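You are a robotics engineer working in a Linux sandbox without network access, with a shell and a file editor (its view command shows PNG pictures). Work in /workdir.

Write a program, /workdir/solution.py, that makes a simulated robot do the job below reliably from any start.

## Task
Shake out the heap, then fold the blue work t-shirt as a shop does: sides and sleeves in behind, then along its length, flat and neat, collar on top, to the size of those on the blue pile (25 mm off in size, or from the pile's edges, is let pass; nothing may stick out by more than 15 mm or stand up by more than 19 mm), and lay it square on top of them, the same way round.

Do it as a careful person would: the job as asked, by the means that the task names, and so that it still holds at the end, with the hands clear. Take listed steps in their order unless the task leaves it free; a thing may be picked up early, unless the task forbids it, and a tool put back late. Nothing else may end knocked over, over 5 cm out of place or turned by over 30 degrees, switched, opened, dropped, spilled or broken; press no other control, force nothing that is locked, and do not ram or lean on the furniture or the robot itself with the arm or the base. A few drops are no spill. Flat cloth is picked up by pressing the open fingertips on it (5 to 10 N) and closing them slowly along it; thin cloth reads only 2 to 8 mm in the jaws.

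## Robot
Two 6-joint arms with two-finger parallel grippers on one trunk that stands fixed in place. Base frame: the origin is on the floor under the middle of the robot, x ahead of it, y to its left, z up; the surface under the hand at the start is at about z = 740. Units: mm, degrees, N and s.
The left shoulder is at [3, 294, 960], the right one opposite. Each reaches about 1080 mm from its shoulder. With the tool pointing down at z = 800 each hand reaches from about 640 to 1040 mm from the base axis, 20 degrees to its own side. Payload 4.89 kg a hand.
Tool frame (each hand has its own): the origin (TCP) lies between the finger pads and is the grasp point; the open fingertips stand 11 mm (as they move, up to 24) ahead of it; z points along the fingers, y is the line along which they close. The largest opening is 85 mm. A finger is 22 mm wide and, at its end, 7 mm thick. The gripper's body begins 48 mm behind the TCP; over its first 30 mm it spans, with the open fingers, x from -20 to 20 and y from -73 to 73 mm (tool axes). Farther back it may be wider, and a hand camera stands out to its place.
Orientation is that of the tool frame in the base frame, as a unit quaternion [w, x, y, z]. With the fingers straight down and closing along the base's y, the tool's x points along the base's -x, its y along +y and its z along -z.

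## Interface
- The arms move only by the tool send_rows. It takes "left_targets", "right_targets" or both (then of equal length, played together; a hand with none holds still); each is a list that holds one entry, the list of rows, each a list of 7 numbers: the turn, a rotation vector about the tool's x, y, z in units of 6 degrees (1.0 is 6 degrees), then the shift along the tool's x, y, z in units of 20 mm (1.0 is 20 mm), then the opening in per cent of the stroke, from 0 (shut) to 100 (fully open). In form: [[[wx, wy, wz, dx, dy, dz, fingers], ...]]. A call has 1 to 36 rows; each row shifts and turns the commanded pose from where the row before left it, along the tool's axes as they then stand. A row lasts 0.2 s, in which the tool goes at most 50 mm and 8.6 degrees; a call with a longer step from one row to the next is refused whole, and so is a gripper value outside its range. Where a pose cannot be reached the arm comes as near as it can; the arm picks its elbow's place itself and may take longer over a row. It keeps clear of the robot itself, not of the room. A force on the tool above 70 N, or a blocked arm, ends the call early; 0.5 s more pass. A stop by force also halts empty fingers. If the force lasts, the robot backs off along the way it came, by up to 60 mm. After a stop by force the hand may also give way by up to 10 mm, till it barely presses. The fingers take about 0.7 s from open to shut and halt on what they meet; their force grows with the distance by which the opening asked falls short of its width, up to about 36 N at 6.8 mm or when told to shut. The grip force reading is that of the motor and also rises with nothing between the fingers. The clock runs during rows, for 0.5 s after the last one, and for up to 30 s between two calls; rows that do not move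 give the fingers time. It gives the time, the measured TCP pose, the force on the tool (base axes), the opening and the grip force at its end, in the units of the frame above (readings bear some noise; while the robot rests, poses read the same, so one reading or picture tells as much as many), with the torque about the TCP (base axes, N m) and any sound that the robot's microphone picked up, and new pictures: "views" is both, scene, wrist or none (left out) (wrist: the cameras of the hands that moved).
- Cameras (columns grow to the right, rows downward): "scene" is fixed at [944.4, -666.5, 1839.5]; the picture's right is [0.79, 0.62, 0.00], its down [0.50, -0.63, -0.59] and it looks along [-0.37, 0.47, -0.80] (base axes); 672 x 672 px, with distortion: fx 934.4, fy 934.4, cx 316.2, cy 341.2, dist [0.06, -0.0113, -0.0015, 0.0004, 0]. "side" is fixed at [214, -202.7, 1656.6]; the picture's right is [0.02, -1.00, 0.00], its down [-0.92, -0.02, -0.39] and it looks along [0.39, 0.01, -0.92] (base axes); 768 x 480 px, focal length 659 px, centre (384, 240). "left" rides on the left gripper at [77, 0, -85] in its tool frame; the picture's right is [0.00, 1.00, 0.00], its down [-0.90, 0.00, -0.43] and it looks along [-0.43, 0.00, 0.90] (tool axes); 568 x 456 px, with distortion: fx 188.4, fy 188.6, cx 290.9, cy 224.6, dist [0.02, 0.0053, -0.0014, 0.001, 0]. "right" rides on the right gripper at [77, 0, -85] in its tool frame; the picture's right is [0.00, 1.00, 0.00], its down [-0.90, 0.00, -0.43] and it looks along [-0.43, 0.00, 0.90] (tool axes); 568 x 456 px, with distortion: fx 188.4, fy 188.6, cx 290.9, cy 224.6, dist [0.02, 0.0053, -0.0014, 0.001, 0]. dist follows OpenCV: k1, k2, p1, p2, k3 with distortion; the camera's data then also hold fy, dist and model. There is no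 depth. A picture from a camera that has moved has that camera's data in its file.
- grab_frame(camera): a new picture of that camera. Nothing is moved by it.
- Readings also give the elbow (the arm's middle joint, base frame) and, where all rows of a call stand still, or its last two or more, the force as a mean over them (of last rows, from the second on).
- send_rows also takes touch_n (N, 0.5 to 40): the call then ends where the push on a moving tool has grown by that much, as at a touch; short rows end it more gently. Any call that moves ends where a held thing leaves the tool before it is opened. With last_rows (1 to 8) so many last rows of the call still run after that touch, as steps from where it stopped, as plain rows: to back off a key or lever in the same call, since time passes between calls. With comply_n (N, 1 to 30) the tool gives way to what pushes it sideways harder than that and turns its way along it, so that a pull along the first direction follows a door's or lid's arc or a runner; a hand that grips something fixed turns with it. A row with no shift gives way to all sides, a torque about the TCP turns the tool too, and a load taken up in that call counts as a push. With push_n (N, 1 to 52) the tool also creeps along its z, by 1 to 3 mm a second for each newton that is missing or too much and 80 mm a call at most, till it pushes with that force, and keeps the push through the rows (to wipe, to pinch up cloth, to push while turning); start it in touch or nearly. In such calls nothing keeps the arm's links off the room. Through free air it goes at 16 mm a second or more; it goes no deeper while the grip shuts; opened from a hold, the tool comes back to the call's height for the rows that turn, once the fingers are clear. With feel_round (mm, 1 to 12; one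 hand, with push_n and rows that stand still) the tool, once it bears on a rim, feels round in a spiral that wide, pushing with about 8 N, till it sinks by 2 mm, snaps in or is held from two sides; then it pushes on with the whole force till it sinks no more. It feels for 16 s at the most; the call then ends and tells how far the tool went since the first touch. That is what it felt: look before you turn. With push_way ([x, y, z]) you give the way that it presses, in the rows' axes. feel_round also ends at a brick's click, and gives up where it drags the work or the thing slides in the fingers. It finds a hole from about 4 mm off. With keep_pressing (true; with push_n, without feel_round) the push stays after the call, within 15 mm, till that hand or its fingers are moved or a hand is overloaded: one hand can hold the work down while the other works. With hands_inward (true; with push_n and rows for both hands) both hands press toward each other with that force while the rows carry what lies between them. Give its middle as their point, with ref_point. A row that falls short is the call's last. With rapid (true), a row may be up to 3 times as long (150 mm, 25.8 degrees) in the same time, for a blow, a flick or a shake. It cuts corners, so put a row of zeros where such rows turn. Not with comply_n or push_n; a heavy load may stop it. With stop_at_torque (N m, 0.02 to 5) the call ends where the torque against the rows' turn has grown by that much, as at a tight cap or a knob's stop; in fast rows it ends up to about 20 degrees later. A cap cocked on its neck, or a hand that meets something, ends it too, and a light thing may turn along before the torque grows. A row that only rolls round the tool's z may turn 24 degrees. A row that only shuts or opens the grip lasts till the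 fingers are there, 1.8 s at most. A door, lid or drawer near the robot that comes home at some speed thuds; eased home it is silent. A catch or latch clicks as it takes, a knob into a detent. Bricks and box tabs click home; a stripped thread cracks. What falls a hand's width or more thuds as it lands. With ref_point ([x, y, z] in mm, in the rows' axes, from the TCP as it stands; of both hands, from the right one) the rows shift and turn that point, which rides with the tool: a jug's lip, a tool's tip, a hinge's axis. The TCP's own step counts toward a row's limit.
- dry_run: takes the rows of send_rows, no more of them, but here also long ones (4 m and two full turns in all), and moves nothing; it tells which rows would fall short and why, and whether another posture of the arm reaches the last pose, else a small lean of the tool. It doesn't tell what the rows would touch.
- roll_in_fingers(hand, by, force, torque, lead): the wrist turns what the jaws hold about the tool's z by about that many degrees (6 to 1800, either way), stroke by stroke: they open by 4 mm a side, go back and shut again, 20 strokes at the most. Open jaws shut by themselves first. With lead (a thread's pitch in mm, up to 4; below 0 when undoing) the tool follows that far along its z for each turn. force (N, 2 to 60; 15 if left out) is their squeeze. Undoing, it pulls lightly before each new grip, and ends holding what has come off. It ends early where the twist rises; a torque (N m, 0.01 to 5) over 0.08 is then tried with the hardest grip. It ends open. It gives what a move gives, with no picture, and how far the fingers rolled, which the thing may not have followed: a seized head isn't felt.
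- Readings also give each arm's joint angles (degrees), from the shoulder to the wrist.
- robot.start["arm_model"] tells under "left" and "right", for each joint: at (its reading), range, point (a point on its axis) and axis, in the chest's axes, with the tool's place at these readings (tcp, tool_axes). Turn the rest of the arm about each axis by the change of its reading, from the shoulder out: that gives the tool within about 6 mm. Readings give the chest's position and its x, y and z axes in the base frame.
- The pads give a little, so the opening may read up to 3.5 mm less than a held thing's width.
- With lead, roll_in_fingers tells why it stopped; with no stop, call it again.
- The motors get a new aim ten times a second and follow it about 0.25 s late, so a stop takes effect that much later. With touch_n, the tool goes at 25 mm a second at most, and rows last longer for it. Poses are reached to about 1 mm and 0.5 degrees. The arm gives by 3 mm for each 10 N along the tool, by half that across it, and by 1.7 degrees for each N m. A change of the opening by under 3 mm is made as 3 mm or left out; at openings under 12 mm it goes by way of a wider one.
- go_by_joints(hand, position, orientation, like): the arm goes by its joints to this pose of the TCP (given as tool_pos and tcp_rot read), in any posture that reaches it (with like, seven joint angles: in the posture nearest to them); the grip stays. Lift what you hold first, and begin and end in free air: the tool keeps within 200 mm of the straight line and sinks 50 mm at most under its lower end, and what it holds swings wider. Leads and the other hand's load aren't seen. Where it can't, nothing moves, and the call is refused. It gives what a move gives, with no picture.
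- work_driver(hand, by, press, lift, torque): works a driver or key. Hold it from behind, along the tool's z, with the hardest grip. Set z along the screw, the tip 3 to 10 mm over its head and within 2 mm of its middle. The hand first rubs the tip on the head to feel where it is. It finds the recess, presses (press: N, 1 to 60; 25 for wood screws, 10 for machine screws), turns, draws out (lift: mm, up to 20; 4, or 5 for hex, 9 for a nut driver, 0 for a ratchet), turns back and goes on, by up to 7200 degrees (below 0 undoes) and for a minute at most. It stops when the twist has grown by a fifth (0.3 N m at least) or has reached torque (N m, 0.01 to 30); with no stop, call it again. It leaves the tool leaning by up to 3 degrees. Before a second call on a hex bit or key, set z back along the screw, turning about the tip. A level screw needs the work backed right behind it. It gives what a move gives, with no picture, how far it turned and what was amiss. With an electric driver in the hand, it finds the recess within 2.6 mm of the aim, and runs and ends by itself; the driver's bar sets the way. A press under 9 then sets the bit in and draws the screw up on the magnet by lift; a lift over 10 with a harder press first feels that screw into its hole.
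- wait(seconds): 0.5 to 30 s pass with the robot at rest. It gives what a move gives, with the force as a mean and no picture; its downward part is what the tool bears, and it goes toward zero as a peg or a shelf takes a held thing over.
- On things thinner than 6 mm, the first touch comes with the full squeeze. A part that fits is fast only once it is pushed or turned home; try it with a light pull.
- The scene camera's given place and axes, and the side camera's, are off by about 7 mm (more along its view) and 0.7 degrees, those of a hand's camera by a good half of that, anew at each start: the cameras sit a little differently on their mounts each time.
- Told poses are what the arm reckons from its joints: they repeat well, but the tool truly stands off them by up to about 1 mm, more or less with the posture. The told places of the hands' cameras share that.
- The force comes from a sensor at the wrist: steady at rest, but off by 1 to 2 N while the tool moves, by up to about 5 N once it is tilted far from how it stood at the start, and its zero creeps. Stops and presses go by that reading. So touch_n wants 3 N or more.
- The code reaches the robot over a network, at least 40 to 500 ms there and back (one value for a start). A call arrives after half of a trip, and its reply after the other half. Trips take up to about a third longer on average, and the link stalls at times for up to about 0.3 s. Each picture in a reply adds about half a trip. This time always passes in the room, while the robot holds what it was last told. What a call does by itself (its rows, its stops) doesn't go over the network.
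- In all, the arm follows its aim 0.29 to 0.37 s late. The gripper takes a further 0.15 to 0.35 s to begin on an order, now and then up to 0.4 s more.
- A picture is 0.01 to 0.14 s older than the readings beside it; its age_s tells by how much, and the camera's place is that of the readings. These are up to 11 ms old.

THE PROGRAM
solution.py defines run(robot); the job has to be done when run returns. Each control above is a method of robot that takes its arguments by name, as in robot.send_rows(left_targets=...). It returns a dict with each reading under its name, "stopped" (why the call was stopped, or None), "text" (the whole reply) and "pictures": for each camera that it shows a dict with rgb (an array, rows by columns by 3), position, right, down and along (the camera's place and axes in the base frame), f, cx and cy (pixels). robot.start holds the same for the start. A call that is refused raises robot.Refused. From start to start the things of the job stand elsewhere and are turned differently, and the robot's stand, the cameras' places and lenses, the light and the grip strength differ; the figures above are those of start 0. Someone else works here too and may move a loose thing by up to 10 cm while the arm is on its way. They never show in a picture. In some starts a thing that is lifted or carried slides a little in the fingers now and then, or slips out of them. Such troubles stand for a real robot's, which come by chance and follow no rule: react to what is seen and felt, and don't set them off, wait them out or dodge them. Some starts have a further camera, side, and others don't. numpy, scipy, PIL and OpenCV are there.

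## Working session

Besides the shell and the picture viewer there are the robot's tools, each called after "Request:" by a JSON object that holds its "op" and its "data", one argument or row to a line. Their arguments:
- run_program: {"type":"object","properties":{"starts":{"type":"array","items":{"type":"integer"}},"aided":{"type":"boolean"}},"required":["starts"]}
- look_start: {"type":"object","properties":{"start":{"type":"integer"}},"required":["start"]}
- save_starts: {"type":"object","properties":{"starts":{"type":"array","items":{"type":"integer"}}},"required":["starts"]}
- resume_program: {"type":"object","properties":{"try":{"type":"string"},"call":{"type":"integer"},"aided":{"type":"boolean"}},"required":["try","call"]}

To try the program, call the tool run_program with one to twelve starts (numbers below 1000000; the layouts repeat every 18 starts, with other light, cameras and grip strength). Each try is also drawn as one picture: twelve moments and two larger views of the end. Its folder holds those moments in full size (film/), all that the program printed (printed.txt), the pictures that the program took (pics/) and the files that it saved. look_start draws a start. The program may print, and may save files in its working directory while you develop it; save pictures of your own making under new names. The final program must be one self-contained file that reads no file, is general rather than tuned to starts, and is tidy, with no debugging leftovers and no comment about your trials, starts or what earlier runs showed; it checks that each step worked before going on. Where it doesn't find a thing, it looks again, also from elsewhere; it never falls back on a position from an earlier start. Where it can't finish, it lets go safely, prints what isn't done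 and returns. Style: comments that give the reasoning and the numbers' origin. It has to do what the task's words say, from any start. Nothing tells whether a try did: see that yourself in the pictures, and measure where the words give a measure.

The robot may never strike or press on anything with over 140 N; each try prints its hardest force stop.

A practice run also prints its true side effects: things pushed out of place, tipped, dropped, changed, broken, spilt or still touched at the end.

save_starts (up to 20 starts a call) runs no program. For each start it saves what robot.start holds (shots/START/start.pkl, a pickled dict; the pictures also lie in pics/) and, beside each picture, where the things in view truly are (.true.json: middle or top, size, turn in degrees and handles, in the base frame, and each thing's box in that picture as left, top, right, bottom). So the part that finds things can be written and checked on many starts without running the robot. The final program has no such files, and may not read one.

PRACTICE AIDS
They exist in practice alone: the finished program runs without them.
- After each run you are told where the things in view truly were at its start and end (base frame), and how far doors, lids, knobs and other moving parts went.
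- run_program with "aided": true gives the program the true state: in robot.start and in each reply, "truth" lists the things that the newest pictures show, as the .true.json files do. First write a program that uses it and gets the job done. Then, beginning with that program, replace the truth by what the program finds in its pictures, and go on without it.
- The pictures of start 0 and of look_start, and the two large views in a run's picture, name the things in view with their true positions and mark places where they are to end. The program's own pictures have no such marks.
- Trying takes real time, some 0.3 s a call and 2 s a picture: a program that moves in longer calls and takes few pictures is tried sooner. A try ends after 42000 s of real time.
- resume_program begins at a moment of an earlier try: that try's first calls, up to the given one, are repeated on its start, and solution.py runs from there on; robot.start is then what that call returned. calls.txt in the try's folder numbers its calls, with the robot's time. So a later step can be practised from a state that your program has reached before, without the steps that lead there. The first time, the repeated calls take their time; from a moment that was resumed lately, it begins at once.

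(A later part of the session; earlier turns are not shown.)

```bash
cd /workdir && cat src/d_job.py
```

```text
# ---------------------------------------------------------------- handling cloth

PINCH = 44.0        # opening for a pinch: it gathers a pleat that holds, and takes little of the shirt's width
INSET = 20.0        # a pinch this far from an edge is safely on the cloth, and the rim is too short to flop over


class Handler:
    """Looks at the table, pinches cloth and carries it."""

    def __init__(self, robot):
        self.robot, self.arms = robot, Arms(robot)
        self.pile, self.table, self.holding = None, None, set()
        self.span, self.twist = 0.0, {}

    def spot(self, x, y):
        """A place on the table, from its near left corner."""
        return self.arms.corner + V([x, y])

    def go(self, *legs, **options):
        stopped = self.arms.move(*legs, **options)["stopped"]
        # Cloth reads 2 mm or more in the jaws, empty jaws under 1 mm.
        for hand in sorted(self.holding):
            if self.arms.width(hand) < 1.0:
                raise Trouble(f"the cloth slipped out of the {hand} hand")
        if stopped and "touch_n" not in options:
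            raise Trouble(stopped)

    def views(self, hands=HANDS, height=3.0):
        return [View(self.arms.last["pictures"][hand], own_outline(self.arms, hand), height) for hand in hands]

    def lookout(self, hand, x, y):
        """From here a camera sees the table from 245 mm nearer to 420 mm farther, clear of its own fingers.

        Where the arm does not reach so far, the hand stays back and leans more.
        """
        ways = [dict(p=at(self.spot(x - 11 * more, y), 526), axes=posture(0, 10 + more, 0), open=50) for more in (0, 5, 10)]
        return next((way for way in ways if self.arms.cost(hand, way["p"], way["axes"][None])[0] < 2), ways[-1])

    def find_room(self):
        """The start pictures show the table's left edge; a look from higher up then shows all of it."""
        self.arms.corner = V([160.0, find_table(self.views(height=0))[1]])
        self.go(dict(left=self.lookout("left", 240, -300), right=self.lookout("right", 240, -800)), look=True)
        self.arms.corner = find_table(self.views(height=0))
        self.table = polygon(self.spot(0, 0) + V([[-30, 0], [DEPTH, 0], [DEPTH, -WIDTH], [-30, -WIDTH]]))

    def overview(self, shift=0):
        """Both cameras look at the whole table: finds the pile anew and gives the loose cloth."""
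        self.go(dict(left=self.lookout("left", 219 + shift, -250), right=self.lookout("right", 219 + shift, -830)), look=True)
        # The pile's rounded rim shows 9 mm below its top.
        self.pile = find_pile(Cloth(self.views(["right"], PILE_TOP - 9), self.table), self.pile) or self.pile
        if self.pile is None:
            raise Trouble("the blue pile is not to be seen")
        return Cloth(self.views(), self.table, self.pile)

    def grip_axes(self, grips, turns):
        """Tool axes for pinches {hand: (point, roll)}: fingertips level, and as upright as reach allows."""
        axes, costs, balls = {}, {}, {}
        for hand, (point, wanted) in grips.items():
            turn, lean = V([(turn, lean) for turn in turns for lean in range(-36, 37, 6)]).T
            roll = wanted + turn
            axes[hand] = posture(roll, lean, roll)
            other = None if len(grips) == 2 else self.arms.shape(OTHER[hand])
            fingers = np.minimum(*[self.pile.beyond(point + s * 30 * axes[hand][:, :2, 1]) for s in (-1, 1)])
            costs[hand] = (self.arms.cost(hand, at(point, 3), axes[hand], other) + 1.5 * (lean / 12) ** 2
                           + (wrap(roll) / 90) ** 2 + (wrap(turn, 180) / 45) ** 2
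                           + (np.maximum(25 - fingers, 0) / 8) ** 2)
            balls[hand], radii, _ = arm_shape(hand, at(point, 3), axes[hand])
        if len(grips) == 1:
            return {hand: axes[hand][costs[hand].argmin()] for hand in grips}
        total = V([crowding(arms_gap(balls["right"], left, radii)) for left in balls["left"]])
        i, j = np.unravel_index((total + costs["left"][:, None] + costs["right"]).argmin(), total.shape)
        return dict(left=axes["left"][i], right=axes["right"][j])

    def over(self, points, axes, height):
        """A leg that puts the open fingertips so high over points; of a leaning pad, 22 mm wide, the lower corner."""
        return {hand: dict(p=at(point, height + 9 * np.hypot(*axes[hand][:2, 2]))
                           + (TIP - finger_reach(PINCH)) * axes[hand][:, 2], axes=axes[hand], open=PINCH)
                for hand, point in points.items()}

    def hover(self, grips, turns=(0,)):
        """Brings the hands over their pinches, and gives their axes and the cloth as each sees it from close by."""
        axes = self.grip_axes(grips, turns)
        self.go(self.over({hand: grip[0] for hand, grip in grips.items()}, axes, 110), look=True)
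        near = {hand: np.linalg.norm(GRID - grip[0], axis=2) < 110 for hand, grip in grips.items()}
        return axes, {hand: Cloth(self.views([hand]), near[hand] & self.table, self.pile) for hand in grips}

    def pinch(self, points, axes, height=4.0):
        """Presses the open fingertips on the cloth with 7 N and closes them slowly along it."""
        self.go(self.over(points, axes, 45), self.over(points, axes, height + 10), self.over(points, axes, height))
        # Rows that only close would each wait for the fingers; 1 mm to and fro keeps the closing even.
        steps = [(1.0, 0), (0.75, 1), (0.5, -1), (0.25, 1), (0, -1), (0, 0)]
        rows = [[0, 0, 0, shift / 20, 0, 0, part * PINCH / 0.85] for part, shift in steps]
        self.arms.send(points, rows, push_n=7)
        for _ in range(2):
            if any(self.arms.width(h) > 8 and self.arms.last[h + "_grasp_force"] < 18 for h in points):
                self.arms.send(points, rows[-1:] * 3)
        self.holding |= set(points)
        for hand in points:
            if self.arms.width(hand) < 1.0:
                raise Trouble(f"the {hand} hand caught no cloth")
        middle, angle, self.span = self.grip_line()
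        self.twist = {hand: wrap(roll_of(self.arms.axes(hand)) - angle) for hand in HANDS}

    def pinch_tips(self, tips):
        """Pinches ends of the cloth {hand: (end, way out)}, after a second look from close by."""
        axes, close = self.hover({hand: (end - INSET * out, heading(out) + 90) for hand, (end, out) in tips.items()},
                                 turns=[half + turn for half in (0, 180) for turn in (0, -22, 22, -45, 45)])
        points = {}
        for hand, (end, out) in tips.items():
            cloth = close[hand]
            if cloth.area < 600:
                raise Trouble("the cloth is no longer where it was seen")
            seen, way = cloth.tip(cloth.points @ out - np.linalg.norm(cloth.points - end, axis=1) / 3)
            if np.linalg.norm(seen - end) > 40:
                raise Trouble("the cloth is no longer where it was seen")
            points[hand] = seen - INSET * unit(out + way)
        self.pinch(points, axes)

    def grip_line(self):
        """The middle between the hands, the heading from the right one to the left one, and their distance."""
        left, right = self.arms.pos("left"), self.arms.pos("right")
        return (left + right)[:2] / 2, heading(left - right), float(np.linalg.norm(left - right))

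    def line(self, middle, height, angle=90.0, **leg):
        """A leg with both hands on a level line, each keeping its roll to the cloth and its fingers off the pile."""
        for hand, side in zip(HANDS, (1, -1)):
            point = middle + side * self.span / 2 * towards(angle)
            floor = PILE_TOP + 6 if self.pile.beyond(point) < 15 else 0
            leg[hand] = dict(p=at(point, max(height, floor)), roll=wrap(self.twist[hand] + angle))
        return leg

    def stretch(self, most):
        """Draws the hands apart till the cloth between them pulls with 3 N."""
        middle, angle, span = self.grip_line()
        step = np.append(towards(angle), 0) * max(most - span, 4) / 2
        self.go({hand: dict(p=self.arms.pos(hand) + side * step, axes=self.arms.axes(hand))
                 for hand, side in zip(HANDS, (1, -1))}, touch_n=3)
        self.span = self.grip_line()[2]

    def release(self, hands, way=(0, 0), then=None, look=False):
        """Opens, draws the fingers out of the cloth along a level way and rises."""
        self.holding -= set(hands)
        legs = [{hand: dict(p=self.arms.pos(hand) + np.append(way, rise), axes=self.arms.axes(hand)) for hand in hands}
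                for rise in (40, 110)]
        self.go(dict({hand: dict(open=45) for hand in hands}, rows=4), dict(legs[0], step=20), legs[1],
                *[then] if then else [], look=look)

    def put_down(self):
        """After trouble: lays what is still held on the free part of the table and opens both hands."""
        held = [hand for hand in self.holding if self.arms.width(hand) >= 1.0 and self.arms.pos(hand)[2] > TOP + 90]
        self.holding = set()
        if len(held) < 2:
            self.release([hand for hand in HANDS if hand not in held])
        if held:
            aside = dict(left=self.lookout("left", 219, -110), right=self.lookout("right", 219, -900))
            lanes = dict(left=-220, right=-540)
            self.go(*[dict(aside, **{hand: dict(p=at(self.spot(x, lanes[hand]), height), roll=0) for hand in held})
                      for x, height in ((470, 480), (130, 60))])
            self.release(held)


# ---------------------------------------------------------------- the job

STRIP = 250.0       # width after the side folds; hanging for the last fold widens the shoulders to the pile's width
GRIP_IN = 45.0      # the last fold's pinches lie this far inside the strip's edges, on the folded-in sides
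FOLD_AT = 110.0     # and this far beyond the print's middle, which gives the pile's length


class Job(Handler):

    def spread(self, start):
        """Finds the two sleeves, shakes the shirt out by them and lays it down with the hem away from the robot.

        Hanging from a sleeve, the lowest part is the other sleeve or the far corner of the hem. Held by that as
        well and laid down, either the hem lies open or the other sleeve sticks out ahead.
        """
        self.pinch_tips(dict(left=start))
        anchor = self.spot(150, -60)
        self.go(dict(left=dict(p=at(self.arms.pos("left"), 130)), right=self.lookout("right", 219, -900)),
                dict(left=dict(p=at(self.spot(400, -540), 766), roll=0)), dict(left={}, rows=2),
                dict(left=dict(p=at(self.spot(360, -480), 666))),
                dict(left=dict(p=at(anchor, 306)), right=self.lookout("right", 300, -600)), look=True)
        cloth = self.loose_cloth()
        end = cloth.tip(cloth.points @ unit(self.spot(400, -540) - anchor))
        for _ in range(3):
            self.pinch_tips(dict(right=end))
            self.shake_and_lay()
            cloth = self.loose_cloth()
            end = cloth.tip(cloth.points @ towards(-20))
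            if find_hem(cloth):
                break
        self.release(["left"])

    def loose_cloth(self):
        cloth = Cloth(self.views(["right"]), self.table, self.pile)
        if cloth.area < 15000:
            raise Trouble("too little of the shirt is to be seen")
        return cloth

    def shake_and_lay(self):
        middle, high = self.spot(330, -440), 616
        # The pinches are at least as far apart along the cloth as they are now.
        self.span, self.twist = self.grip_line()[2] - 20, dict(left=-90, right=-90)
        self.go(dict(right=dict(p=at(self.arms.pos("right"), 80))), self.line(middle, high))
        self.stretch(770)
        self.span -= 30
        strokes = [self.line(middle + (35 * s, 0), high + 40 * s, step=130) for s in (1, -1, 1, -1)]
        self.go(self.line(middle, high), *[leg for stroke in strokes for leg in (stroke, dict(rows=1))],
                self.line(middle, high), rapid=True)
        self.span += 24
        y = -self.span / 2
        self.go(*[self.line(self.spot(x, y - aside), height) for x, aside, height in ((640, 100, 556), (360, 65, 276), (110, 35, 40))])
        self.release(["right"], then=dict(right=self.lookout("right", 340, -520)), look=True)

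    def flat_place(self):
        """Where the neck is to lie and the heading of the hem from it, so that both hands reach the hem."""
        def effort(place):
            body = Rect(place[0] + LENGTH / 2 * towards(place[1]), -towards(place[1]), LENGTH, HEM)
            hem = [("left", -HEM / 2), ("right", HEM / 2), ("right", STRIP / 2)]
            return (sum(self.arms.effort(hand, at(body.point(INSET - LENGTH / 2, aside), 6)) for hand, aside in hem)
                    + (place[1] / 8) ** 2 + ((place[0][0] - self.arms.corner[0] - 50) / 30) ** 2)
        # The shirt has to hang in front of the robot's beam, which ends at x = 165.
        return min(((self.spot(x, -370 - 2 * angle), angle) for x in range(0, 121, 15) for angle in (0, -5, -10, -15)
                    if self.spot(x, 0)[0] > 275 or x == 120), key=effort)

    def lay_flat(self, hem):
        """Hangs the shirt from the hem's corners and lays it down collar first, which draws it smooth."""
        ahead = -across(unit(hem[0] - hem[1]))
        self.pinch_tips({hand: (end, unit(ahead + side * across(ahead))) for hand, end, side in zip(HANDS, hem, (1, -1))})
        middle, angle, _ = self.grip_line()
        neck, way = self.flat_place()
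        start = max(-90, 235 - neck[0])

        def above(along, height):
            return self.line(neck + along * towards(way), height, way + 90)
        self.go(self.line(middle - 20 * ahead, 96, angle), above(start + 100, 676), above(start, 676))
        self.stretch(HEM)
        self.go(above(10, 616), above(LENGTH - 65, 46), above(LENGTH - 25, 6))
        self.release(HANDS)

    def fold_sides(self, cloth, body):
        """Lifts the shirt by its right fold line, so that this side hangs behind, and lays it down in an S.

        The left side lands first, on the way out; the way back lays the chest over it and the right side under it.
        """
        ends = dict(left=(body.point(LENGTH / 2 - 16, STRIP / 2 + 2), body.axis),
                    right=(body.point(-LENGTH / 2, STRIP / 2 + 2), -body.axis))
        axes, close = self.hover({hand: (end - INSET * out, heading(-body.axis)) for hand, (end, out) in ends.items()})
        points = {}
        for hand, (end, out) in ends.items():
            gap = close[hand].edge(end - 45 * out, out, 90)[0] - 45
            if not abs(gap) < 35:
                raise Trouble("the shirt's edge is not where it was seen")
            points[hand] = end + (gap - INSET) * out
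        self.pinch(points, axes, 3.0)
        middle, angle, span = self.grip_line()
        angle %= 360
        # The pinches draw some cloth in, and 12 mm more make the line taut.
        self.span = span + 12
        # The hem is to end 12 mm short of the pile, with the left hand still over the table.
        left = min(self.pile.corners()[:, 1].max() + 12 + INSET + self.span, self.spot(0, -20)[1])
        end = V([self.spot(55, 0)[0], min(max(left, self.spot(0, -80)[1]), self.spot(0, -20)[1]) - self.span / 2])
        inward = -across(body.axis)
        turn, low = STRIP + 6, STRIP - 4
        hang = end + (turn + low - 495, 0)
        centre = middle + STRIP / 2 * inward

        def lifted(point, height, part, **leg):
            return self.line(point, height, angle + part * (90 - angle), **leg)

        def laid(ahead, height, **leg):
            return self.line(end + (ahead, 0), height, **leg)
        self.go(lifted(middle, 36, 0, step=20), lifted(middle + 60 * inward + 30 * body.axis, 156, 0.09, step=30),
                lifted(centre + 0.22 * (hang - centre), 306, 0.33, step=35),
                lifted(centre + 0.65 * (hang - centre), 456, 0.67, step=35), lifted(hang, 526, 1, step=25), dict(rows=4))
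        self.go(self.line(hang, 490, step=20), laid(turn, low, step=30), laid(turn - 50, low - 15, step=25),
                laid(20, 30, step=30), laid(0, 6, step=15))
        self.release(HANDS, way=(-20, 0))

    def fold_length(self, cloth, strip):
        """Lifts the strip by its fold line, so that the hem's end hangs behind, and lays both halves on the pile."""
        along = LENGTH / 2 - PRINT - FOLD_AT
        points = {}
        for hand, side in zip(HANDS, (1, -1)):
            out = side * across(strip.axis)
            reach = cloth.edge(strip.point(along + np.linspace(-30, 30, 7)), out, 200)
            if np.isnan(reach).all():
                raise Trouble("the strip's edge is not to be seen")
            points[hand] = strip.point(along) + (np.nanmedian(reach) - GRIP_IN) * out
        # The cameras stand out on the hands' outer sides, so that the hands can lean together.
        axes, close = self.hover({hand: (points[hand], heading(strip.axis) - 90 * side) for hand, side in zip(HANDS, (1, -1))})
        for hand, side in zip(HANDS, (1, -1)):
            if not abs(close[hand].edge(points[hand], side * across(strip.axis), 90)[0] - GRIP_IN) < 20:
                raise Trouble("the strip is no longer where it was seen")
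        self.pinch(points, axes, 6.0)
        middle, angle, span = self.grip_line()
        angle %= 360
        self.span = span + 4
        pile = self.pile
        square = heading(pile.axis) + 90
        length = PRINT + FOLD_AT

        def lifted(point, height, part, **leg):
            return self.line(point, height, angle + part * (square - angle), **leg)

        def laid(ahead, height, **leg):
            return self.line(pile.point(ahead + 7 - pile.length / 2), PILE_TOP + height, square, **leg)
        hang = pile.point(length + 18 - pile.length / 2)
        self.go(lifted(middle, 40, 0, step=20), lifted(middle, 230, 0, step=35),
                lifted(middle + 0.15 * (hang - middle), 440, 0.28, step=35),
                lifted(middle + 0.78 * (hang - middle), 460, 0.8, step=35),
                laid(length + 11, length + 30, step=20), dict(rows=5))
        self.go(laid(length - 55, length - 40, step=20), laid(175, 183, step=30), laid(42, 45, step=30), laid(0, 14, step=15))
        self.release(HANDS, way=-20 * pile.axis)

    def next_step(self, cloth):
        """Does what the shirt's present state calls for; True once it has been laid on the pile."""
        if cloth.area < 15000:
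            raise Trouble("the shirt is not to be seen")
        strip, hem = find_strip(cloth), find_hem(cloth)
        body = hem and find_flat(cloth, hem)
        if strip:
            self.fold_length(cloth, strip)
            return True
        if body and cloth.print_centre(cloth.mask) is not None:
            self.fold_sides(cloth, body)
        elif body:
            # It lies on its face: starting from the sleeve on the right turns it over.
            self.spread(cloth.tip(cloth.points @ towards(-105)))
        elif hem:
            self.lay_flat(hem)
        else:
            self.spread(find_lobe(cloth))
        return False

    def work(self):
        self.find_room()
        for _ in range(12):
            try:
                if self.next_step(self.overview()):
                    return
            except Trouble as trouble:
                print(f"Trying again: {trouble}.")
                self.put_down()


def run(robot):
    Job(robot).work()
```

```bash
cd /workdir && cat src/b_vision.py src/c_find.py
```

```text
# ---------------------------------------------------------------- seeing the table from above

CELL = 2.0                       # mm a cell of the map; a hand camera resolves about 4 mm from its lookout
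ORIGIN = V([80.0, -920.0])
GRID = ORIGIN + CELL * np.stack(np.mgrid[:620, :800], -1)
PILE_TOP = 39.0                  # two folded shirts, by triangulation


def cell(xy):
    """Column and row of a place, as OpenCV counts them."""
    return (V(xy, float) - ORIGIN)[..., ::-1] / CELL


def sample(layer, xy):
    col, row = np.moveaxis(cell(xy), -1, 0)
    return ndimage.map_coordinates(layer, [row, col], order=1, output=float)


def across(direction):
    """The direction a quarter turn to the left."""
    return V([-direction[1], direction[0]])


def project(camera, points):
    """Pixels and depths of points; those behind the lens or beyond its model land far outside."""
    q = (points - V(camera["position"])) @ V([camera["right"], camera["down"], camera["along"]]).T
    depth = np.maximum(q[..., 2], 1.0)
    x, y = q[..., 0] / depth, q[..., 1] / depth
    r2 = x * x + y * y
    k1, k2, p1, p2, k3 = camera.get("dist", [0.0] * 5)
    gain = 1 + r2 * (k1 + r2 * (k2 + r2 * k3))
    u = camera["cx"] + camera["f"] * (x * gain + 2 * p1 * x * y + p2 * (r2 + 2 * x * x))
    v = camera["cy"] + camera.get("fy", camera["f"]) * (y * gain + 2 * p2 * x * y + p1 * (r2 + 2 * y * y))
    return np.where((r2 > 7)[..., None], -1e4, np.stack([u, v], -1)), depth


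def own_outline(arms, hand):
    """Mask of what the robot hides of a hand's picture: that hand's fingers and the other arm."""
    camera = arms.last["pictures"][hand]
    hidden = np.zeros(camera["rgb"].shape[:2], np.uint8)
    half = arms.width(hand) / 2
    tip = finger_reach(2 * half) + 3 - TIP
    for s in (-1, 1):
        pad = [(x, s * y, z) for x in (-13, 13) for y in (half - 4, half + 14) for z in (tip, tip - 45)]
        link = [(x, s * y, z) for x in (-18, 18) for y, z in ((half - 3, tip - 38), (half + 22, tip - 38), (8, -79), (75, -79))]
        for part in (pad, link):
            pixels = project(camera, arms.pos(hand) + V(part) @ arms.axes(hand).T)[0]
            cv2.fillConvexPoly(hidden, cv2.convexHull(pixels[pixels[:, 0] > -1e3].astype(np.int32)), 1)
    hidden[int(0.7 * len(hidden)):] = 1
    other = OTHER[hand]
    balls, radii, _ = arm_shape(other, arms.pos(other), arms.axes(other)[None])
    eye = V(camera["position"])
    for ball, radius in zip(balls[0], radii + 22):
        side = unit(np.cross(ball - eye, UP))
        rim = towards(np.arange(0, 360, 30)).T @ V([side, unit(np.cross(ball - eye, side))])
        pixels = project(camera, ball + radius * rim)[0]
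        if (pixels[:, 0] > -1e3).any():
            cv2.fillConvexPoly(hidden, cv2.convexHull(pixels[pixels[:, 0] > -1e3].astype(np.int32)), 1)
    return hidden


class View:
    """A hand camera's picture, laid onto a level plane so high over the table."""

    def __init__(self, camera, hidden, height):
        self.camera, self.height = camera, height
        pixels = project(camera, np.dstack([GRID, np.full(GRID.shape[:2], TOP + height)]))[0].astype(np.float32)
        self.rgb = cv2.remap(camera["rgb"].astype(np.float32), pixels, None, cv2.INTER_LINEAR)
        self.seen = cv2.erode(cv2.remap(1 - hidden, pixels, None, cv2.INTER_NEAREST), np.ones((5, 5))) > 0
        # Most of the view is grey table, which gives the camera's colour cast.
        red, _, blue = np.moveaxis(cv2.GaussianBlur(self.rgb, (0, 0), 0.8) + 3, -1, 0)
        tint = (blue - red) / (blue + red)
        self.tint = tint - np.median(tint[self.seen & (abs(tint) < 0.15)])
        # Tint is about 0.4 on the shirts, 0 on the table and the white print, and -0.3 on the orange print.
        self.blue = np.clip(self.tint / 0.2 - 0.5, 0, 1) * self.seen

    def behind(self, pile):
        """The cells that the pile covers from this camera, whose error grows with the distance."""
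        eye = V(self.camera["position"])
        corners = pile.corners(12 + np.linalg.norm(pile.centre - eye[:2]) / 35)
        corners = np.vstack([corners, pile.point(pile.length / 2 + 32, V([-95, 95]))])
        shadow = [eye[:2] + (corners - eye[:2]) * (eye[2] - TOP - self.height) / (eye[2] - TOP - z) for z in (0, PILE_TOP)]
        return polygon(cv2.convexHull(np.vstack(shadow).astype(np.float32))[:, 0])


def polygon(corners):
    mask = np.zeros(GRID.shape[:2], np.uint8)
    cv2.fillPoly(mask, [np.round(cell(corners) * 16).astype(np.int32)], 1, shift=4)
    return mask > 0


def find_table(views):
    """The near left corner: where the table's rectangle runs along most brightness steps."""
    rows, cols = int(DEPTH / CELL), int(WIDTH / CELL)
    score = 0
    for view in views:
        grey = np.log(view.rgb.mean(2) + 12)
        plain = ndimage.binary_erosion(view.seen & (view.tint < 0.2), iterations=6)
        # Steps are averaged over 80 mm along an edge, which cancels the stains, and capped, so that length counts.
        ahead, aside = [np.minimum(abs(ndimage.uniform_filter1d(
            plain * ndimage.gaussian_filter(grey, 2.5, order=order), 40, axis)), 0.025)
            for order, axis in (((1, 0), 1), ((0, 1), 0))]
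        ahead, aside = np.cumsum(ahead, 1), np.cumsum(aside, 0)
        ahead, aside = ahead[:, cols:] - ahead[:, :-cols], aside[rows:] - aside[:-rows]
        score = score + ahead[rows:] + ahead[:-rows] + aside[:, cols:] + aside[:, :-cols]
    row, col = np.unravel_index(ndimage.gaussian_filter(score, 2).argmax(), score.shape)
    return GRID[row, col + cols]


# ---------------------------------------------------------------- finding the pile and the shirt

# Sizes of the work shirt, measured on it lying flat and on the pile. Places along it count from the back of the neck.
LENGTH, HEM, PRINT = 660.0, 475.0, 258.0     # length, width and the middle of the chest print
FOLDED = (340.0, 272.0)          # a shirt on the pile, from its fold to its shoulders; the collar adds 25


class Rect:
    """A rectangle on the table; its axis points to the collar."""

    def __init__(self, centre, axis, length, width):
        self.centre, self.axis, self.length, self.width = V(centre, float), unit(axis), length, width

    def point(self, along, aside=0.0):
        return self.centre + np.multiply.outer(along, self.axis) + np.multiply.outer(aside, across(self.axis))

    def corners(self, margin=0.0):
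        return self.point(V([1, 1, -1, -1]) * (self.length / 2 + margin), V([1, -1, -1, 1]) * (self.width / 2 + margin))

    def local(self, points):
        return (points - self.centre) @ V([self.axis, across(self.axis)]).T

    def beyond(self, points):
        """How far points lie outside; negative inside."""
        return (abs(self.local(points)) - V([self.length, self.width]) / 2).max(-1)


def disc(radius):
    return cv2.getStructuringElement(cv2.MORPH_ELLIPSE, (2 * int(radius / CELL) + 1,) * 2)


def morph(mask, operation, radius):
    return cv2.morphologyEx(mask.astype(np.uint8), operation, disc(radius)) > 0


class Cloth:
    """The blue cloth in some views, within a region and leaving out what a box on the table covers."""

    def __init__(self, views, region, box=None):
        seen = V([view.seen & region & (box is None or ~view.behind(box)) for view in views])
        blue = V([view.blue for view in views])
        self.seen = seen.any(0)
        mean = (blue * seen).sum(0) / np.maximum(seen.sum(0), 1)
        # What stands up hides table behind it, elsewhere for each camera: cloth is only where all agree.
        filled = V([ndimage.binary_fill_holes(morph(layer > 0.5, cv2.MORPH_CLOSE, 10)) for layer in blue * seen])
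        self.all = morph(self.seen & (filled | ~seen).all(0), cv2.MORPH_OPEN, 6)
        self.any = filled.any(0)
        labels = ndimage.label(self.all)[0]
        self.mask = labels == 1 + np.bincount(labels.ravel(), minlength=2)[1:].argmax()
        self.points = GRID[self.mask]
        self.area = len(self.points) * CELL ** 2
        inner = morph(self.all, cv2.MORPH_ERODE, 12)
        self.ink = inner & self.seen & (mean < 0.5)
        # For edges the cameras are averaged, which halves their errors.
        self.cover = np.where(self.seen, np.maximum(mean, inner), np.nan)

    def edge(self, starts, direction, reach):
        """How far from each start the cloth ends, along a direction; NaN where no end is seen."""
        values = sample(self.cover, np.atleast_2d(starts)[:, None] + np.arange(reach)[:, None] * direction)
        first = (values > 0.5).argmin(1)
        return np.where((first > 0) & (values[np.arange(len(first)), first] <= 0.5), first - 0.5, np.nan)

    def print_centre(self, region):
        """The middle of the chest print, or None if under half of its 12000 square mm show."""
        ink = GRID[self.ink & region]
        return ink.mean(0) if len(ink) * CELL ** 2 > 6000 else None

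    def fit(self, rect):
        """Moves a rectangle's four sides onto the cloth's edges; stray points, where other cloth touches, count little."""
        for _ in range(2):
            found = []
            for side, out in enumerate((rect.axis, across(rect.axis), -rect.axis, -across(rect.axis))):
                half, span = (rect.width / 2, rect.length) if side % 2 else (rect.length / 2, rect.width)
                places = np.linspace(-0.4, 0.4, 17) * span
                gaps = self.edge(rect.centre + (half - 35) * out + places[:, None] * across(out), out, 75) - 35
                found += [(side, place, gap) for place, gap in zip(places, gaps) if np.isfinite(gap)]
            if len(found) < 20:
                return None
            side, place, gap = V(found).T
            x = optimize.least_squares(lambda x: np.append(x[side.astype(int)] - x[4] * place - gap, x[:4] / 10),
                                       np.zeros(5), loss="cauchy", f_scale=3).x
            rect = Rect(rect.point((x[0] - x[2]) / 2, (x[1] - x[3]) / 2), rect.axis + x[4] * across(rect.axis),
                        rect.length + x[0] + x[2], rect.width + x[1] + x[3])
        return rect

    def facing(self, rect, sign):
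        """The rectangle turned so that the print lies on the given side of its middle; None without a print."""
        centre = self.print_centre(polygon(rect.corners()))
        if centre is None:
            return None
        return Rect(rect.centre, rect.axis * sign * np.sign(rect.local(centre)[0]), rect.length, rect.width)

    def tip(self, score):
        """The end of the cloth where a score of its points is highest, and the way out of the cloth there."""
        end = self.points[score > score.max() - 3].mean(0)
        end = self.points[np.linalg.norm(self.points - end, axis=1).argmin()]
        return end, unit(end - self.points[np.linalg.norm(self.points - end, axis=1) < 55].mean(0))


def find_pile(cloth, last=None):
    """The pile is the printed blue rectangle with bare table round it."""
    coarse = 4
    layer = cv2.resize(cloth.all.astype(np.float32), None, fx=1 / coarse, fy=1 / coarse, interpolation=cv2.INTER_AREA)
    places = GRID[coarse // 2::coarse, coarse // 2::coarse]
    offsets = CELL * coarse * np.stack(np.mgrid[-36:37, -36:37], -1)
    # Somebody may shift it by 100 mm, but no farther.
    far = 0 if last is None else np.linalg.norm(places - last.centre, axis=2) > 130
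    best = (0.6, None)
    for angle in range(0, 180, 5):
        beyond = Rect((0, 0), towards(angle), *FOLDED).beyond(offsets)
        inside, ring = beyond < -5, (beyond > 12) & (beyond < 40)
        score = cv2.filter2D(layer, -1, inside / inside.sum() - ring / ring.sum(), borderType=cv2.BORDER_CONSTANT) - far
        if score.max() > best[0]:
            best = score.max(), Rect(places.reshape(-1, 2)[score.argmax()], towards(angle), *FOLDED)
    rect = best[1] and cloth.fit(best[1])
    return rect and cloth.facing(rect, -1)


def find_lobe(cloth):
    """The end of what sticks out farthest from the cloth's bulk: a sleeve or a corner."""
    # The bulk stands high, so it is taken with all that it hides from either camera.
    depth = ndimage.distance_transform_edt(cloth.any & morph(cloth.mask, cv2.MORPH_DILATE, 50))
    bulk = ndimage.distance_transform_edt(depth < 0.6 * depth.max()) * CELL
    return cloth.tip(bulk[cloth.mask])


def find_hem(cloth):
    """The hem's left and right corner, if it lies open and away from the robot: a square end of the shirt's width."""
    best = (0.86, None)
    points = cloth.points[::3]
    for angle in range(-60, 61, 2):
        ahead, left = towards(angle), across(towards(angle))
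        along = points @ ahead
        aside = points[along > along.max() - 130] @ left
        if HEM - 55 < np.ptp(aside) < HEM + 40:
            band = np.stack(np.meshgrid(along.max() - np.arange(2, 130, 4), np.linspace(aside.min(), aside.max(), 50)), -1)
            cover = sample(cloth.cover, band @ V([ahead, left]))
            best = max(best, (np.nanmean(cover), angle), key=lambda option: option[0])
    if best[1] is None:
        return None
    ends = [cloth.tip(cloth.points @ towards(best[1] + turn))[0] for turn in (40, -40)]
    return ends if HEM - 65 < np.linalg.norm(ends[0] - ends[1]) < HEM + 30 else None


def find_flat(cloth, hem):
    """The body's rectangle, if the shirt lies flat from the hem to both shoulders."""
    middle = np.mean(hem, 0)
    axis = across(unit(hem[0] - hem[1]))
    body = cloth.fit(Rect(middle + axis * 160, axis, 320, HEM))
    if body is None:
        return None
    body = Rect(body.point((LENGTH - body.length) / 2), body.axis, LENGTH, body.width)
    # 130 mm from the middle, the shoulders' edge is 16 mm short of the neck.
    shoulders = sample(cloth.mask, body.point(LENGTH / 2 - 50, V([-130, 130])))
    return body if shoulders.min() > 0.5 and abs(body.width - HEM) < 25 else None


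def find_strip(cloth):
    """The shirt with its sides folded in: a full rectangle of its whole length, print up."""
    centre, size, angle = cv2.minAreaRect(cloth.points.astype(np.float32))
    rect = Rect(centre, towards(angle + 90 * (size[1] > size[0])), max(size), min(size))
    if not LENGTH - 130 < rect.length < LENGTH + 35 or rect.width > FOLDED[1] + 40 or cloth.area < 0.8 * rect.length * rect.width:
        return None
    rect = cloth.fit(rect)
    rect = rect and cloth.facing(rect, 1)
    if rect is None or abs(wrap(heading(rect.axis) - 90)) > 40:
        return None
    # The collar may hang over the table's edge and the hem may touch the pile, so the print gives the place.
    along = rect.local(cloth.print_centre(cloth.mask))[0]
    return Rect(rect.point(along + PRINT - LENGTH / 2), rect.axis, LENGTH, rect.width)
```

```bash
cd /workdir && cat src/z_dev.py build.py fake.py v/t2.py; ls runs | tail -30
```

```text
# ======== development hooks
import os, time, traceback, pickle, re
np.set_printoptions(precision=1, suppress=True, linewidth=200)
def log(*a):
    with open('log.txt', 'a') as f: print(*a, file=f)
class DevArms(Arms):
    def plan(s, legs, turn=8.3):
        tr, g = super().plan(legs, turn); s.tr = tr
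        log('  -- rows', len(next(iter(tr.values()))), {k: round(float(v)) for k, v in g.items()}, 'lean', {h: round(float(np.degrees(np.arccos(min(1, min(-x[1][2, 2] for x in v)))))) for h, v in tr.items()})
        if os.environ.get('TRACE'):
            for h, v in tr.items(): log('     ', h, ' '.join(f'{np.degrees(np.arccos(min(1,-x[1][2, 2]))):.0f}@{heading(x[1][:, 2]):.0f}' for x in v[::3] + v[-1:]))
        return tr, g
    def note(s, t):
        r = s.last; s.calls = getattr(s, 'calls', 0) + 1
        log('     real', round(time.time() - t), 'clock', r['clock'], r['stopped'] or '', [l for l in r['text'].split('\n') if re.search('reach|leant|sound|left the', l)] or '')
        for h in HANDS: log('     ', h, s.pos(h) - V([*s.corner, TOP]), 'err', s.pos(h) - s.tr[h][-1][0] if h in s.tr else '', 'F', r[h + '_force'], 'w', r[h + '_gripper_width'], r[h + '_grasp_force'])
        for o in r.get('truth') or []:
            if o['name'] == 'blue work t-shirt': log('      truth', (V(o['own_corners']) - V([*s.corner, TOP])).astype(int).tolist(), 'neck', V(o['neck']) - V([*s.corner, TOP]), 'open', o['lies_open'], 'top', o['top_z'] - TOP)
    def move(s, *legs, **kw):
        t = time.time(); r = super().move(*legs, **kw); s.note(t); return r
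    def send(s, *a, **kw):
        t = time.time(); super().send(*a, **kw); log('  -- send', kw); s.note(t)
COUNT = [0]
def snap(job, cloth, name, marks=(), rects=(), views=None):
    COUNT[0] += 1
    vs = views or cloth.dev_views
    w = V([v.seen + 0.02 for v in vs])[..., None]
    im = np.ascontiguousarray((V([v.rgb for v in vs]) * w).sum(0) / w.sum(0) * (0.6 + 0.6 * cloth.seen[..., None]))
    im[cloth.mask ^ morph(cloth.mask, cv2.MORPH_ERODE, 2)] = (255, 0, 0)
    for r in [job.pile, *rects]:
        if r: cv2.polylines(im, [np.round(cell(r.corners())).astype(np.int32)], True, (255, 255, 0), 1)
    for m in marks: cv2.circle(im, tuple(int(round(v)) for v in cell(m)), 3, (0, 255, 0), -1)
    (c0, r0), (c1, r1) = cell(job.spot(-60, -1120)).astype(int), cell(job.spot(820, 50)).astype(int)
    cv2.imwrite(f'look{COUNT[0]:02d}_{name}.png', np.clip(im[max(r0, 0):r1, max(c0, 0):c1], 0, 255).astype(np.uint8)[::-1, ::-1, ::-1])
_init = Cloth.__init__
def _keep(s, views, *a, **k): _init(s, views, *a, **k); s.dev_views = views
Cloth.__init__ = _keep
class DevJob(Job):
    def __init__(s, robot):
        super().__init__(robot); s.arms = DevArms(robot)
    def keep(s, name): pickle.dump((s.arms.last, s.arms.corner, s.pile and vars(s.pile)), open(f'state{COUNT[0]:02d}_{name}.pkl', 'wb'))
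    def overview(s, *a):
        c = super().overview(*a); hem = find_hem(c) if c.area else None
        strip = c.area and find_strip(c); body = hem and find_flat(c, hem)
        snap(s, c, 'over', hem or (), [r for r in (strip, body) if r]); s.keep('over')
        log('OVERVIEW', COUNT[0], 'corner', s.arms.corner, 'pile', s.pile.centre, round(heading(s.pile.axis), 1), round(s.pile.length), round(s.pile.width), 'area', c.area, 'hem', hem, *[(n, r.centre - s.arms.corner, round(heading(r.axis), 1), round(r.width)) for n, r in (('strip', strip), ('body', body)) if r])
        return c
    def loose_cloth(s):
        c = super().loose_cloth(); snap(s, c, 'loose', find_hem(c) or ()); s.keep('loose'); log('LOOSE', COUNT[0], c.area, find_hem(c)); return c
    def pinch(s, points, axes, *a):
        log('PINCH', {h: (p - s.arms.corner, round(roll_of(axes[h]))) for h, p in points.items()}); super().pinch(points, axes, *a)
    def hover(s, grips, *a, **k):
        log('HOVER', {h: (g[0] - s.arms.corner, round(g[1])) for h, g in grips.items()}); return super().hover(grips, *a, **k)
for _n in ('spread', 'shake_and_lay', 'lay_flat', 'fold_sides', 'fold_length', 'put_down'):
    def _wrap(n):
        def f(s, *a):
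            log('=====', n, time.strftime('%T')); STEPS.append(n[:8]); return getattr(Job, n)(s, *a)
        return f
    setattr(DevJob, _n, _wrap(_n))
STEPS = []
def run(robot):
    start = int(re.search(r'start(\d+)', os.getcwd()).group(1))
    exec(open('/workdir/src/variants.py').read(), globals(), dict(start=start))
    job = DevJob(robot)
    try:
        job.work()
        final_look(job)
    except Exception:
        log(traceback.format_exc()); print(traceback.format_exc()[-300:])
    print(STEPS)
def final_look(job):
    x, y = job.pile.centre - job.arms.corner
    job.go(dict(left=job.lookout("left", 219, -250), right=job.lookout("right", x + 60, y)), look=True); job.keep('end')
    job.go(dict(right=dict(p=at(job.spot(x - 60, y + 250), 130), axes=posture(-90, 55, -90)), left=job.lookout("left", 219, -120)), look=True); job.keep('side')
import sys
parts=[open(f'/workdir/src/{f}.py').read() for f in ('a_motion','b_vision','c_find','d_job')]
s=''.join(parts)
if 'final' not in sys.argv: s+=open('/workdir/src/z_dev.py').read()
open('/workdir/solution.py','w').write(s)
import sys,pickle,os,copy
os.makedirs('/tmp/fk_start0',exist_ok=True); os.chdir('/tmp/fk_start0')
exec(open('/workdir/solution.py').read())
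from v.t2 import TAB,PIL
LINES=[]
def log(*a): LINES.append(' '.join(map(str,a)))
def snap(*a,**k): pass
DevJob.keep=lambda *a: None
class F:
    def __init__(s,i):
        s.start=pickle.load(open(f'/workdir/shots/{i}/start.pkl','rb')); s.st=dict(s.start); s.st.update(stopped=None,text='',clock=0.)
    def send_rows(s,**k):
        st=dict(s.st)
        for h in HANDS:
            if h+'_targets' not in k: continue
            rows=k[h+'_targets'][0]; assert len(rows)<=36
            if 'touch_n' in k: rows=rows[:max(1,len(rows)//2)]
            p=V(st[h+'_tool_pos'],float); R=Rotation.from_quat(np.roll(st[h+'_tcp_rot'],-1))
            m=3 if k.get('rapid') else 1
            for r in rows:
                assert np.linalg.norm(r[3:6])*20<=50*m and np.linalg.norm(r[:3])*6<=8.6*m and 0<=r[6]<=100,r
                p=p+R.apply(V(r[3:6])*20); R=R*Rotation.from_rotvec(V(r[:3])*6,degrees=True)
            st[h+'_tool_pos']=p; st[h+'_tcp_rot']=np.roll(R.as_quat(),1); st[h+'_gripper_width']=max(rows[-1][6]*.85,4)
        st['clock']=round(st['clock']+.5+.2*len(rows),1); s.st=st; return st
class FV:
    def __init__(s,mask,ink): s.seen=np.ones_like(mask); s.blue=(mask&~ink)*1.; s.rgb=None
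    def behind(s,p): return polygon(p.corners(14))
def inkof(r): return polygon(Rect(r.point(LENGTH/2-PRINT),r.axis,100,110).corners())
class FJ(DevJob):
    ink=np.zeros(GRID.shape[:2],bool)
    def views(s,hands=HANDS,height=3): return [FV(s.mask,s.ink)]
    def loose_cloth(s):
        s.n+=1; S=lambda *p: polygon(V([s.spot(*q) for q in p]))
        s.mask=[S((150,-60),(495,-440),(380,-480),(200,-200)),S((110,-30),(500,-300),(520,-480),(110,-730)),S((110,-140),(580,-140),(580,-615),(110,-615))][min(s.n-1,2)]
        return super().loose_cloth()
for i in map(int,sys.argv[2:] or range(18)):
    LINES.clear(); j=FJ(F(i)); j.arms.corner=V(TAB[i],float); j.n=0
    j.table=polygon(j.spot(0, 0) + V([[-30, 0], [DEPTH, 0], [DEPTH, -WIDTH], [-30, -WIDTH]]))
    j.pile=Rect(V(PIL[i][:2])+V([-10,-3]),towards(PIL[i][2]+89),343,273)
    tip=V(pickle.load(open(__import__('glob').glob(f'/workdir/runs/01[78]_start{i}/b.pkl')[0],'rb'))['truth'][0]['own_corners'][2][:2])+V([-10,15])
    def over(): j.go(dict(left=j.lookout("left", 219,-250),right=j.lookout("right", 219,-830))); return Cloth(j.views(),j.table,j.pile)
    try:
        j.mask=polygon(V([tip,tip+(200,-60),tip+(200,150)])); over(); j.spread((tip,V([-1.,0])))
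        j.next_step(over())
        neck,way=j.flat_place(); b=Rect(neck+330*towards(way),-towards(way),660,475); j.mask=polygon(Rect(b.point(-8),b.axis,644,475).corners()); j.ink=inkof(b)
        j.next_step(over())
        m=j.grip_line()[0]; yl=max(min(j.pile.corners()[:,1].max()+632,j.spot(0,-20)[1]),j.spot(0,-80)[1])
        b=Rect((j.spot(48+STRIP/2,0)[0],yl+36-330),(0,1),660,STRIP); j.mask=polygon(b.corners()); j.ink=inkof(b)
        j.next_step(over()); final_look(j)
    except Trouble as e: LINES.append('TROUBLE '+str(e)); print('TROUBLE',e)
    print(i,'clock',j.arms.last['clock'],'flat',j.flat_place()[0]-j.arms.corner,j.flat_place()[1])
    for l in LINES:
        if l.startswith('====='): stage=l.split()[1]
        m=re.search(r"'room': (-?\d+), 'limits': (-?\d+), 'arms': (-?\d+)",l)
        if sys.argv[1]=='v' or (m and min(map(int,m.groups()))<int(sys.argv[1])): print('   ',stage if 'stage' in dir() else '',l)
from vt import *
import time
TAB={0:(274,338),1:(372,543),2:(188,550),3:(324,496),4:(268,443),5:(274,345),6:(373,540),7:(276,347),8:(320,545),9:(274,442),10:(326,493),11:(222,391),12:(228,295),13:(322,502),14:(222,491),15:(274,436),16:(230,390),17:(373,545)}
PIL={0:(537,-450,-95),1:(619,-309,-92),2:(409,-303,-94),3:(555,-354,-89),4:(496,-375,-90),5:(530,-496,-88),6:(629,-303,-95),7:(541,-549,-102),8:(590,-349,-77),9:(523,-349,-87),10:(578,-330,-80),11:(439,-493,-89),12:(446,-572,-87),13:(577,-324,-83),14:(468,-309,-96),15:(516,-371,-98),16:(465,-510,-86),17:(627,-258,-99)}
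def table(c): return polygon(V(c)+V([[-30,0],[DEPTH,0],[DEPTH,-WIDTH],[-30,-WIDTH]]))
def margin(c,tip):
    depth = ndimage.distance_transform_edt(c.any & morph(c.mask, cv2.MORPH_DILATE, 50)); b=(ndimage.distance_transform_edt(depth < 0.6 * depth.max()) * CELL)[c.mask]
    return round(b.max()),round(b[np.linalg.norm(c.points-tip,axis=1)>70].max())
if __name__=='__main__':
  ims=[]
  for i in range(18):
    A=survey(i,'b'); t=time.time()
    hid={h:own_outline(A,h) for h in HANDS}
    reg=table(TAB[i])
    top=Cloth([View(A.last['pictures']['right'],hid['right'],30)],reg)
    p=find_pile(top)
    vs=[View(A.last['pictures'][h],hid[h],3) for h in HANDS]
    c=Cloth(vs,reg,p); tip,out=find_lobe(c); t=time.time()-t
    tr=A.last['truth'][0]
    print(i,'pile err',p.centre-PIL[i][:2],round(heading(p.axis)-PIL[i][2]-90,1),round(p.length),round(p.width),'ink',(top.ink&polygon(p.corners())).sum()*4,p.local(top.print_centre(polygon(p.corners()))),'lobe err',tip-tr['own_corners'][2][:2],'margin',margin(c,tip),'hem',find_hem(c),'strip',find_strip(c),round(t,2))
    im=np.ascontiguousarray(vs[0].rgb*0.5+vs[1].rgb*.5)*1.3
    im[c.mask^morph(c.mask,cv2.MORPH_ERODE,2)]=(255,0,0); line(im,p.corners()); dot(im,tip,(0,255,0),2); line(im,[tip,tip+out*40],(0,255,0)); dot(im,tr['own_corners'][2][:2],(255,0,255),2)
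    X0,YL=TAB[i]; ims.append(show(crop(im,(X0-20,YL-1100),(X0+600,YL-250))))
  cv2.imwrite('v/a.png',mont(ims,4,425,list(range(18))))
007_start3
007_start4
008_start3
008_start4
009_start3
010_start3
011_start3
012_start3
013_start3
014_start3
015_start3
016_start3
017_start0
017_start1
017_start2
017_start3
017_start4
017_start5
017_start6
017_start7
017_start8
018_start10
018_start11
018_start12
018_start13
018_start14
018_start15
018_start16
018_start17
018_start9
```

```bash
cd /workdir && python build.py && time python fake.py 20 2>&1 | tail -80
```

```text
TROUBLE no way that is clear of the furniture
0 clock 30.2 flat [  45. -350.] -10
    shake_and_lay   -- rows 3 {'room': 15, 'limits': 50, 'arms': 466} lean {'left': 12, 'right': 0}
    shake_and_lay   -- rows 27 {'room': -9, 'limits': 46, 'arms': 363} lean {'left': 60, 'right': 48}
1 clock 129.1 flat [  15. -350.] -10
2 clock 130.1 flat [  90. -360.] -5
    shake_and_lay   -- rows 3 {'room': 8, 'limits': 95, 'arms': 462} lean {'left': 0, 'right': 0}
3 clock 128.9 flat [  15. -350.] -10
    shake_and_lay   -- rows 3 {'room': 15, 'limits': 62, 'arms': 465} lean {'left': 12, 'right': 12}
    shake_and_lay   -- rows 28 {'room': 16, 'limits': 55, 'arms': 366} lean {'left': 60, 'right': 48}
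4 clock 129.5 flat [  30. -350.] -10
    shake_and_lay   -- rows 3 {'room': 8, 'limits': 49, 'arms': 460} lean {'left': 0, 'right': 0}
TROUBLE no way that is clear of the furniture
5 clock 31.2 flat [  15. -360.] -5
    shake_and_lay   -- rows 3 {'room': 15, 'limits': 51, 'arms': 465} lean {'left': 12, 'right': 0}
    shake_and_lay   -- rows 27 {'room': -8, 'limits': 47, 'arms': 364} lean {'left': 60, 'right': 48}
6 clock 129.1 flat [  15. -350.] -10
    spread   -- rows 12 {'room': 178, 'limits': 9, 'arms': 379} lean {'right': 12}
    spread   -- rows 4 {'room': 75, 'limits': 13, 'arms': 381} lean {'right': 6}
TROUBLE no way that is clear of the furniture
7 clock 30.8 flat [  45. -350.] -10
    shake_and_lay   -- rows 3 {'room': 15, 'limits': 49, 'arms': 465} lean {'left': 12, 'right': 0}
    shake_and_lay   -- rows 27 {'room': -7, 'limits': 47, 'arms': 364} lean {'left': 60, 'right': 48}
8 clock 154.3 flat [   0. -350.] -10
    shake_and_lay   -- rows 3 {'room': 15, 'limits': 56, 'arms': 471} lean {'left': 12, 'right': 12}
    shake_and_lay   -- rows 3 {'room': 15, 'limits': 56, 'arms': 472} lean {'left': 12, 'right': 12}
    lay_flat   -- rows 16 {'room': 27, 'limits': 16, 'arms': 311} lean {'left': 12, 'right': 8}
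TROUBLE no way that is clear of the furniture
9 clock 27.8 flat [  30. -350.] -10
    shake_and_lay   -- rows 3 {'room': -17, 'limits': 53, 'arms': 462} lean {'left': 12, 'right': 12}
10 clock 128.3 flat [   0. -350.] -10
    shake_and_lay   -- rows 3 {'room': 15, 'limits': 60, 'arms': 465} lean {'left': 12, 'right': 12}
    shake_and_lay   -- rows 28 {'room': 15, 'limits': 53, 'arms': 365} lean {'left': 60, 'right': 48}
11 clock 156.7 flat [  60. -350.] -10
    shake_and_lay   -- rows 3 {'room': 8, 'limits': 85, 'arms': 463} lean {'left': 0, 'right': 0}
    shake_and_lay   -- rows 26 {'room': 17, 'limits': 42, 'arms': 365} lean {'left': 60, 'right': 48}
    shake_and_lay   -- rows 3 {'room': 8, 'limits': 86, 'arms': 463} lean {'left': 0, 'right': 0}
    shake_and_lay   -- rows 26 {'room': 17, 'limits': 42, 'arms': 371} lean {'left': 60, 'right': 48}
    fold_length   -- rows 28 {'room': 30, 'limits': -24, 'arms': -18} lean {'left': 55, 'right': 72}
    fold_length   -- rows 26 {'room': 44, 'limits': -20, 'arms': -83} lean {'left': 11, 'right': 65}
TROUBLE no way that is clear of the furniture
12 clock 27.4 flat [  60. -350.] -10
    shake_and_lay   -- rows 3 {'room': -17, 'limits': 78, 'arms': 473} lean {'left': 12, 'right': 0}
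13 clock 129.1 flat [  15. -350.] -10
    shake_and_lay   -- rows 3 {'room': 15, 'limits': 63, 'arms': 466} lean {'left': 12, 'right': 12}
    shake_and_lay   -- rows 28 {'room': 17, 'limits': 56, 'arms': 366} lean {'left': 60, 'right': 48}
14 clock 153.9 flat [  60. -360.] -5
    shake_and_lay   -- rows 3 {'room': 8, 'limits': 84, 'arms': 463} lean {'left': 0, 'right': 0}
    shake_and_lay   -- rows 28 {'room': 15, 'limits': 44, 'arms': 365} lean {'left': 60, 'right': 48}
    shake_and_lay   -- rows 3 {'room': 8, 'limits': 85, 'arms': 463} lean {'left': 0, 'right': 0}
    shake_and_lay   -- rows 28 {'room': 15, 'limits': 44, 'arms': 371} lean {'left': 60, 'right': 48}
    lay_flat   -- rows 24 {'room': 17, 'limits': 88, 'arms': 328} lean {'left': 24, 'right': 0}
TROUBLE no way that is clear of the furniture
15 clock 27.0 flat [  30. -350.] -10
    shake_and_lay   -- rows 3 {'room': -17, 'limits': 54, 'arms': 462} lean {'left': 12, 'right': 12}
16 clock 154.5 flat [  60. -360.] -5
    shake_and_lay   -- rows 3 {'room': 8, 'limits': 76, 'arms': 463} lean {'left': 0, 'right': 0}
    shake_and_lay   -- rows 26 {'room': 17, 'limits': 46, 'arms': 366} lean {'left': 60, 'right': 48}
    shake_and_lay   -- rows 3 {'room': 8, 'limits': 77, 'arms': 463} lean {'left': 0, 'right': 0}
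    shake_and_lay   -- rows 26 {'room': 17, 'limits': 46, 'arms': 371} lean {'left': 60, 'right': 48}
    fold_length   -- rows 26 {'room': 15, 'limits': -26, 'arms': 43} lean {'left': 58, 'right': 60}
    fold_length   -- rows 9 {'room': 14, 'limits': 20, 'arms': -19} lean {'left': 12, 'right': 60}
    fold_length   -- rows 23 {'room': 21, 'limits': -16, 'arms': -77} lean {'left': 12, 'right': 53}
17 clock 153.3 flat [   0. -350.] -10
    lay_flat   -- rows 16 {'room': 27, 'limits': 12, 'arms': 343} lean {'left': 12, 'right': 12}
    fold_sides   -- rows 16 {'room': 121, 'limits': 9, 'arms': 142} lean {'left': 8, 'right': 24}
    fold_sides   -- rows 4 {'room': 70, 'limits': 15, 'arms': 139} lean {'left': 0, 'right': 24}
real	0m23.194s
user	0m22.425s
sys	0m0.821s
```

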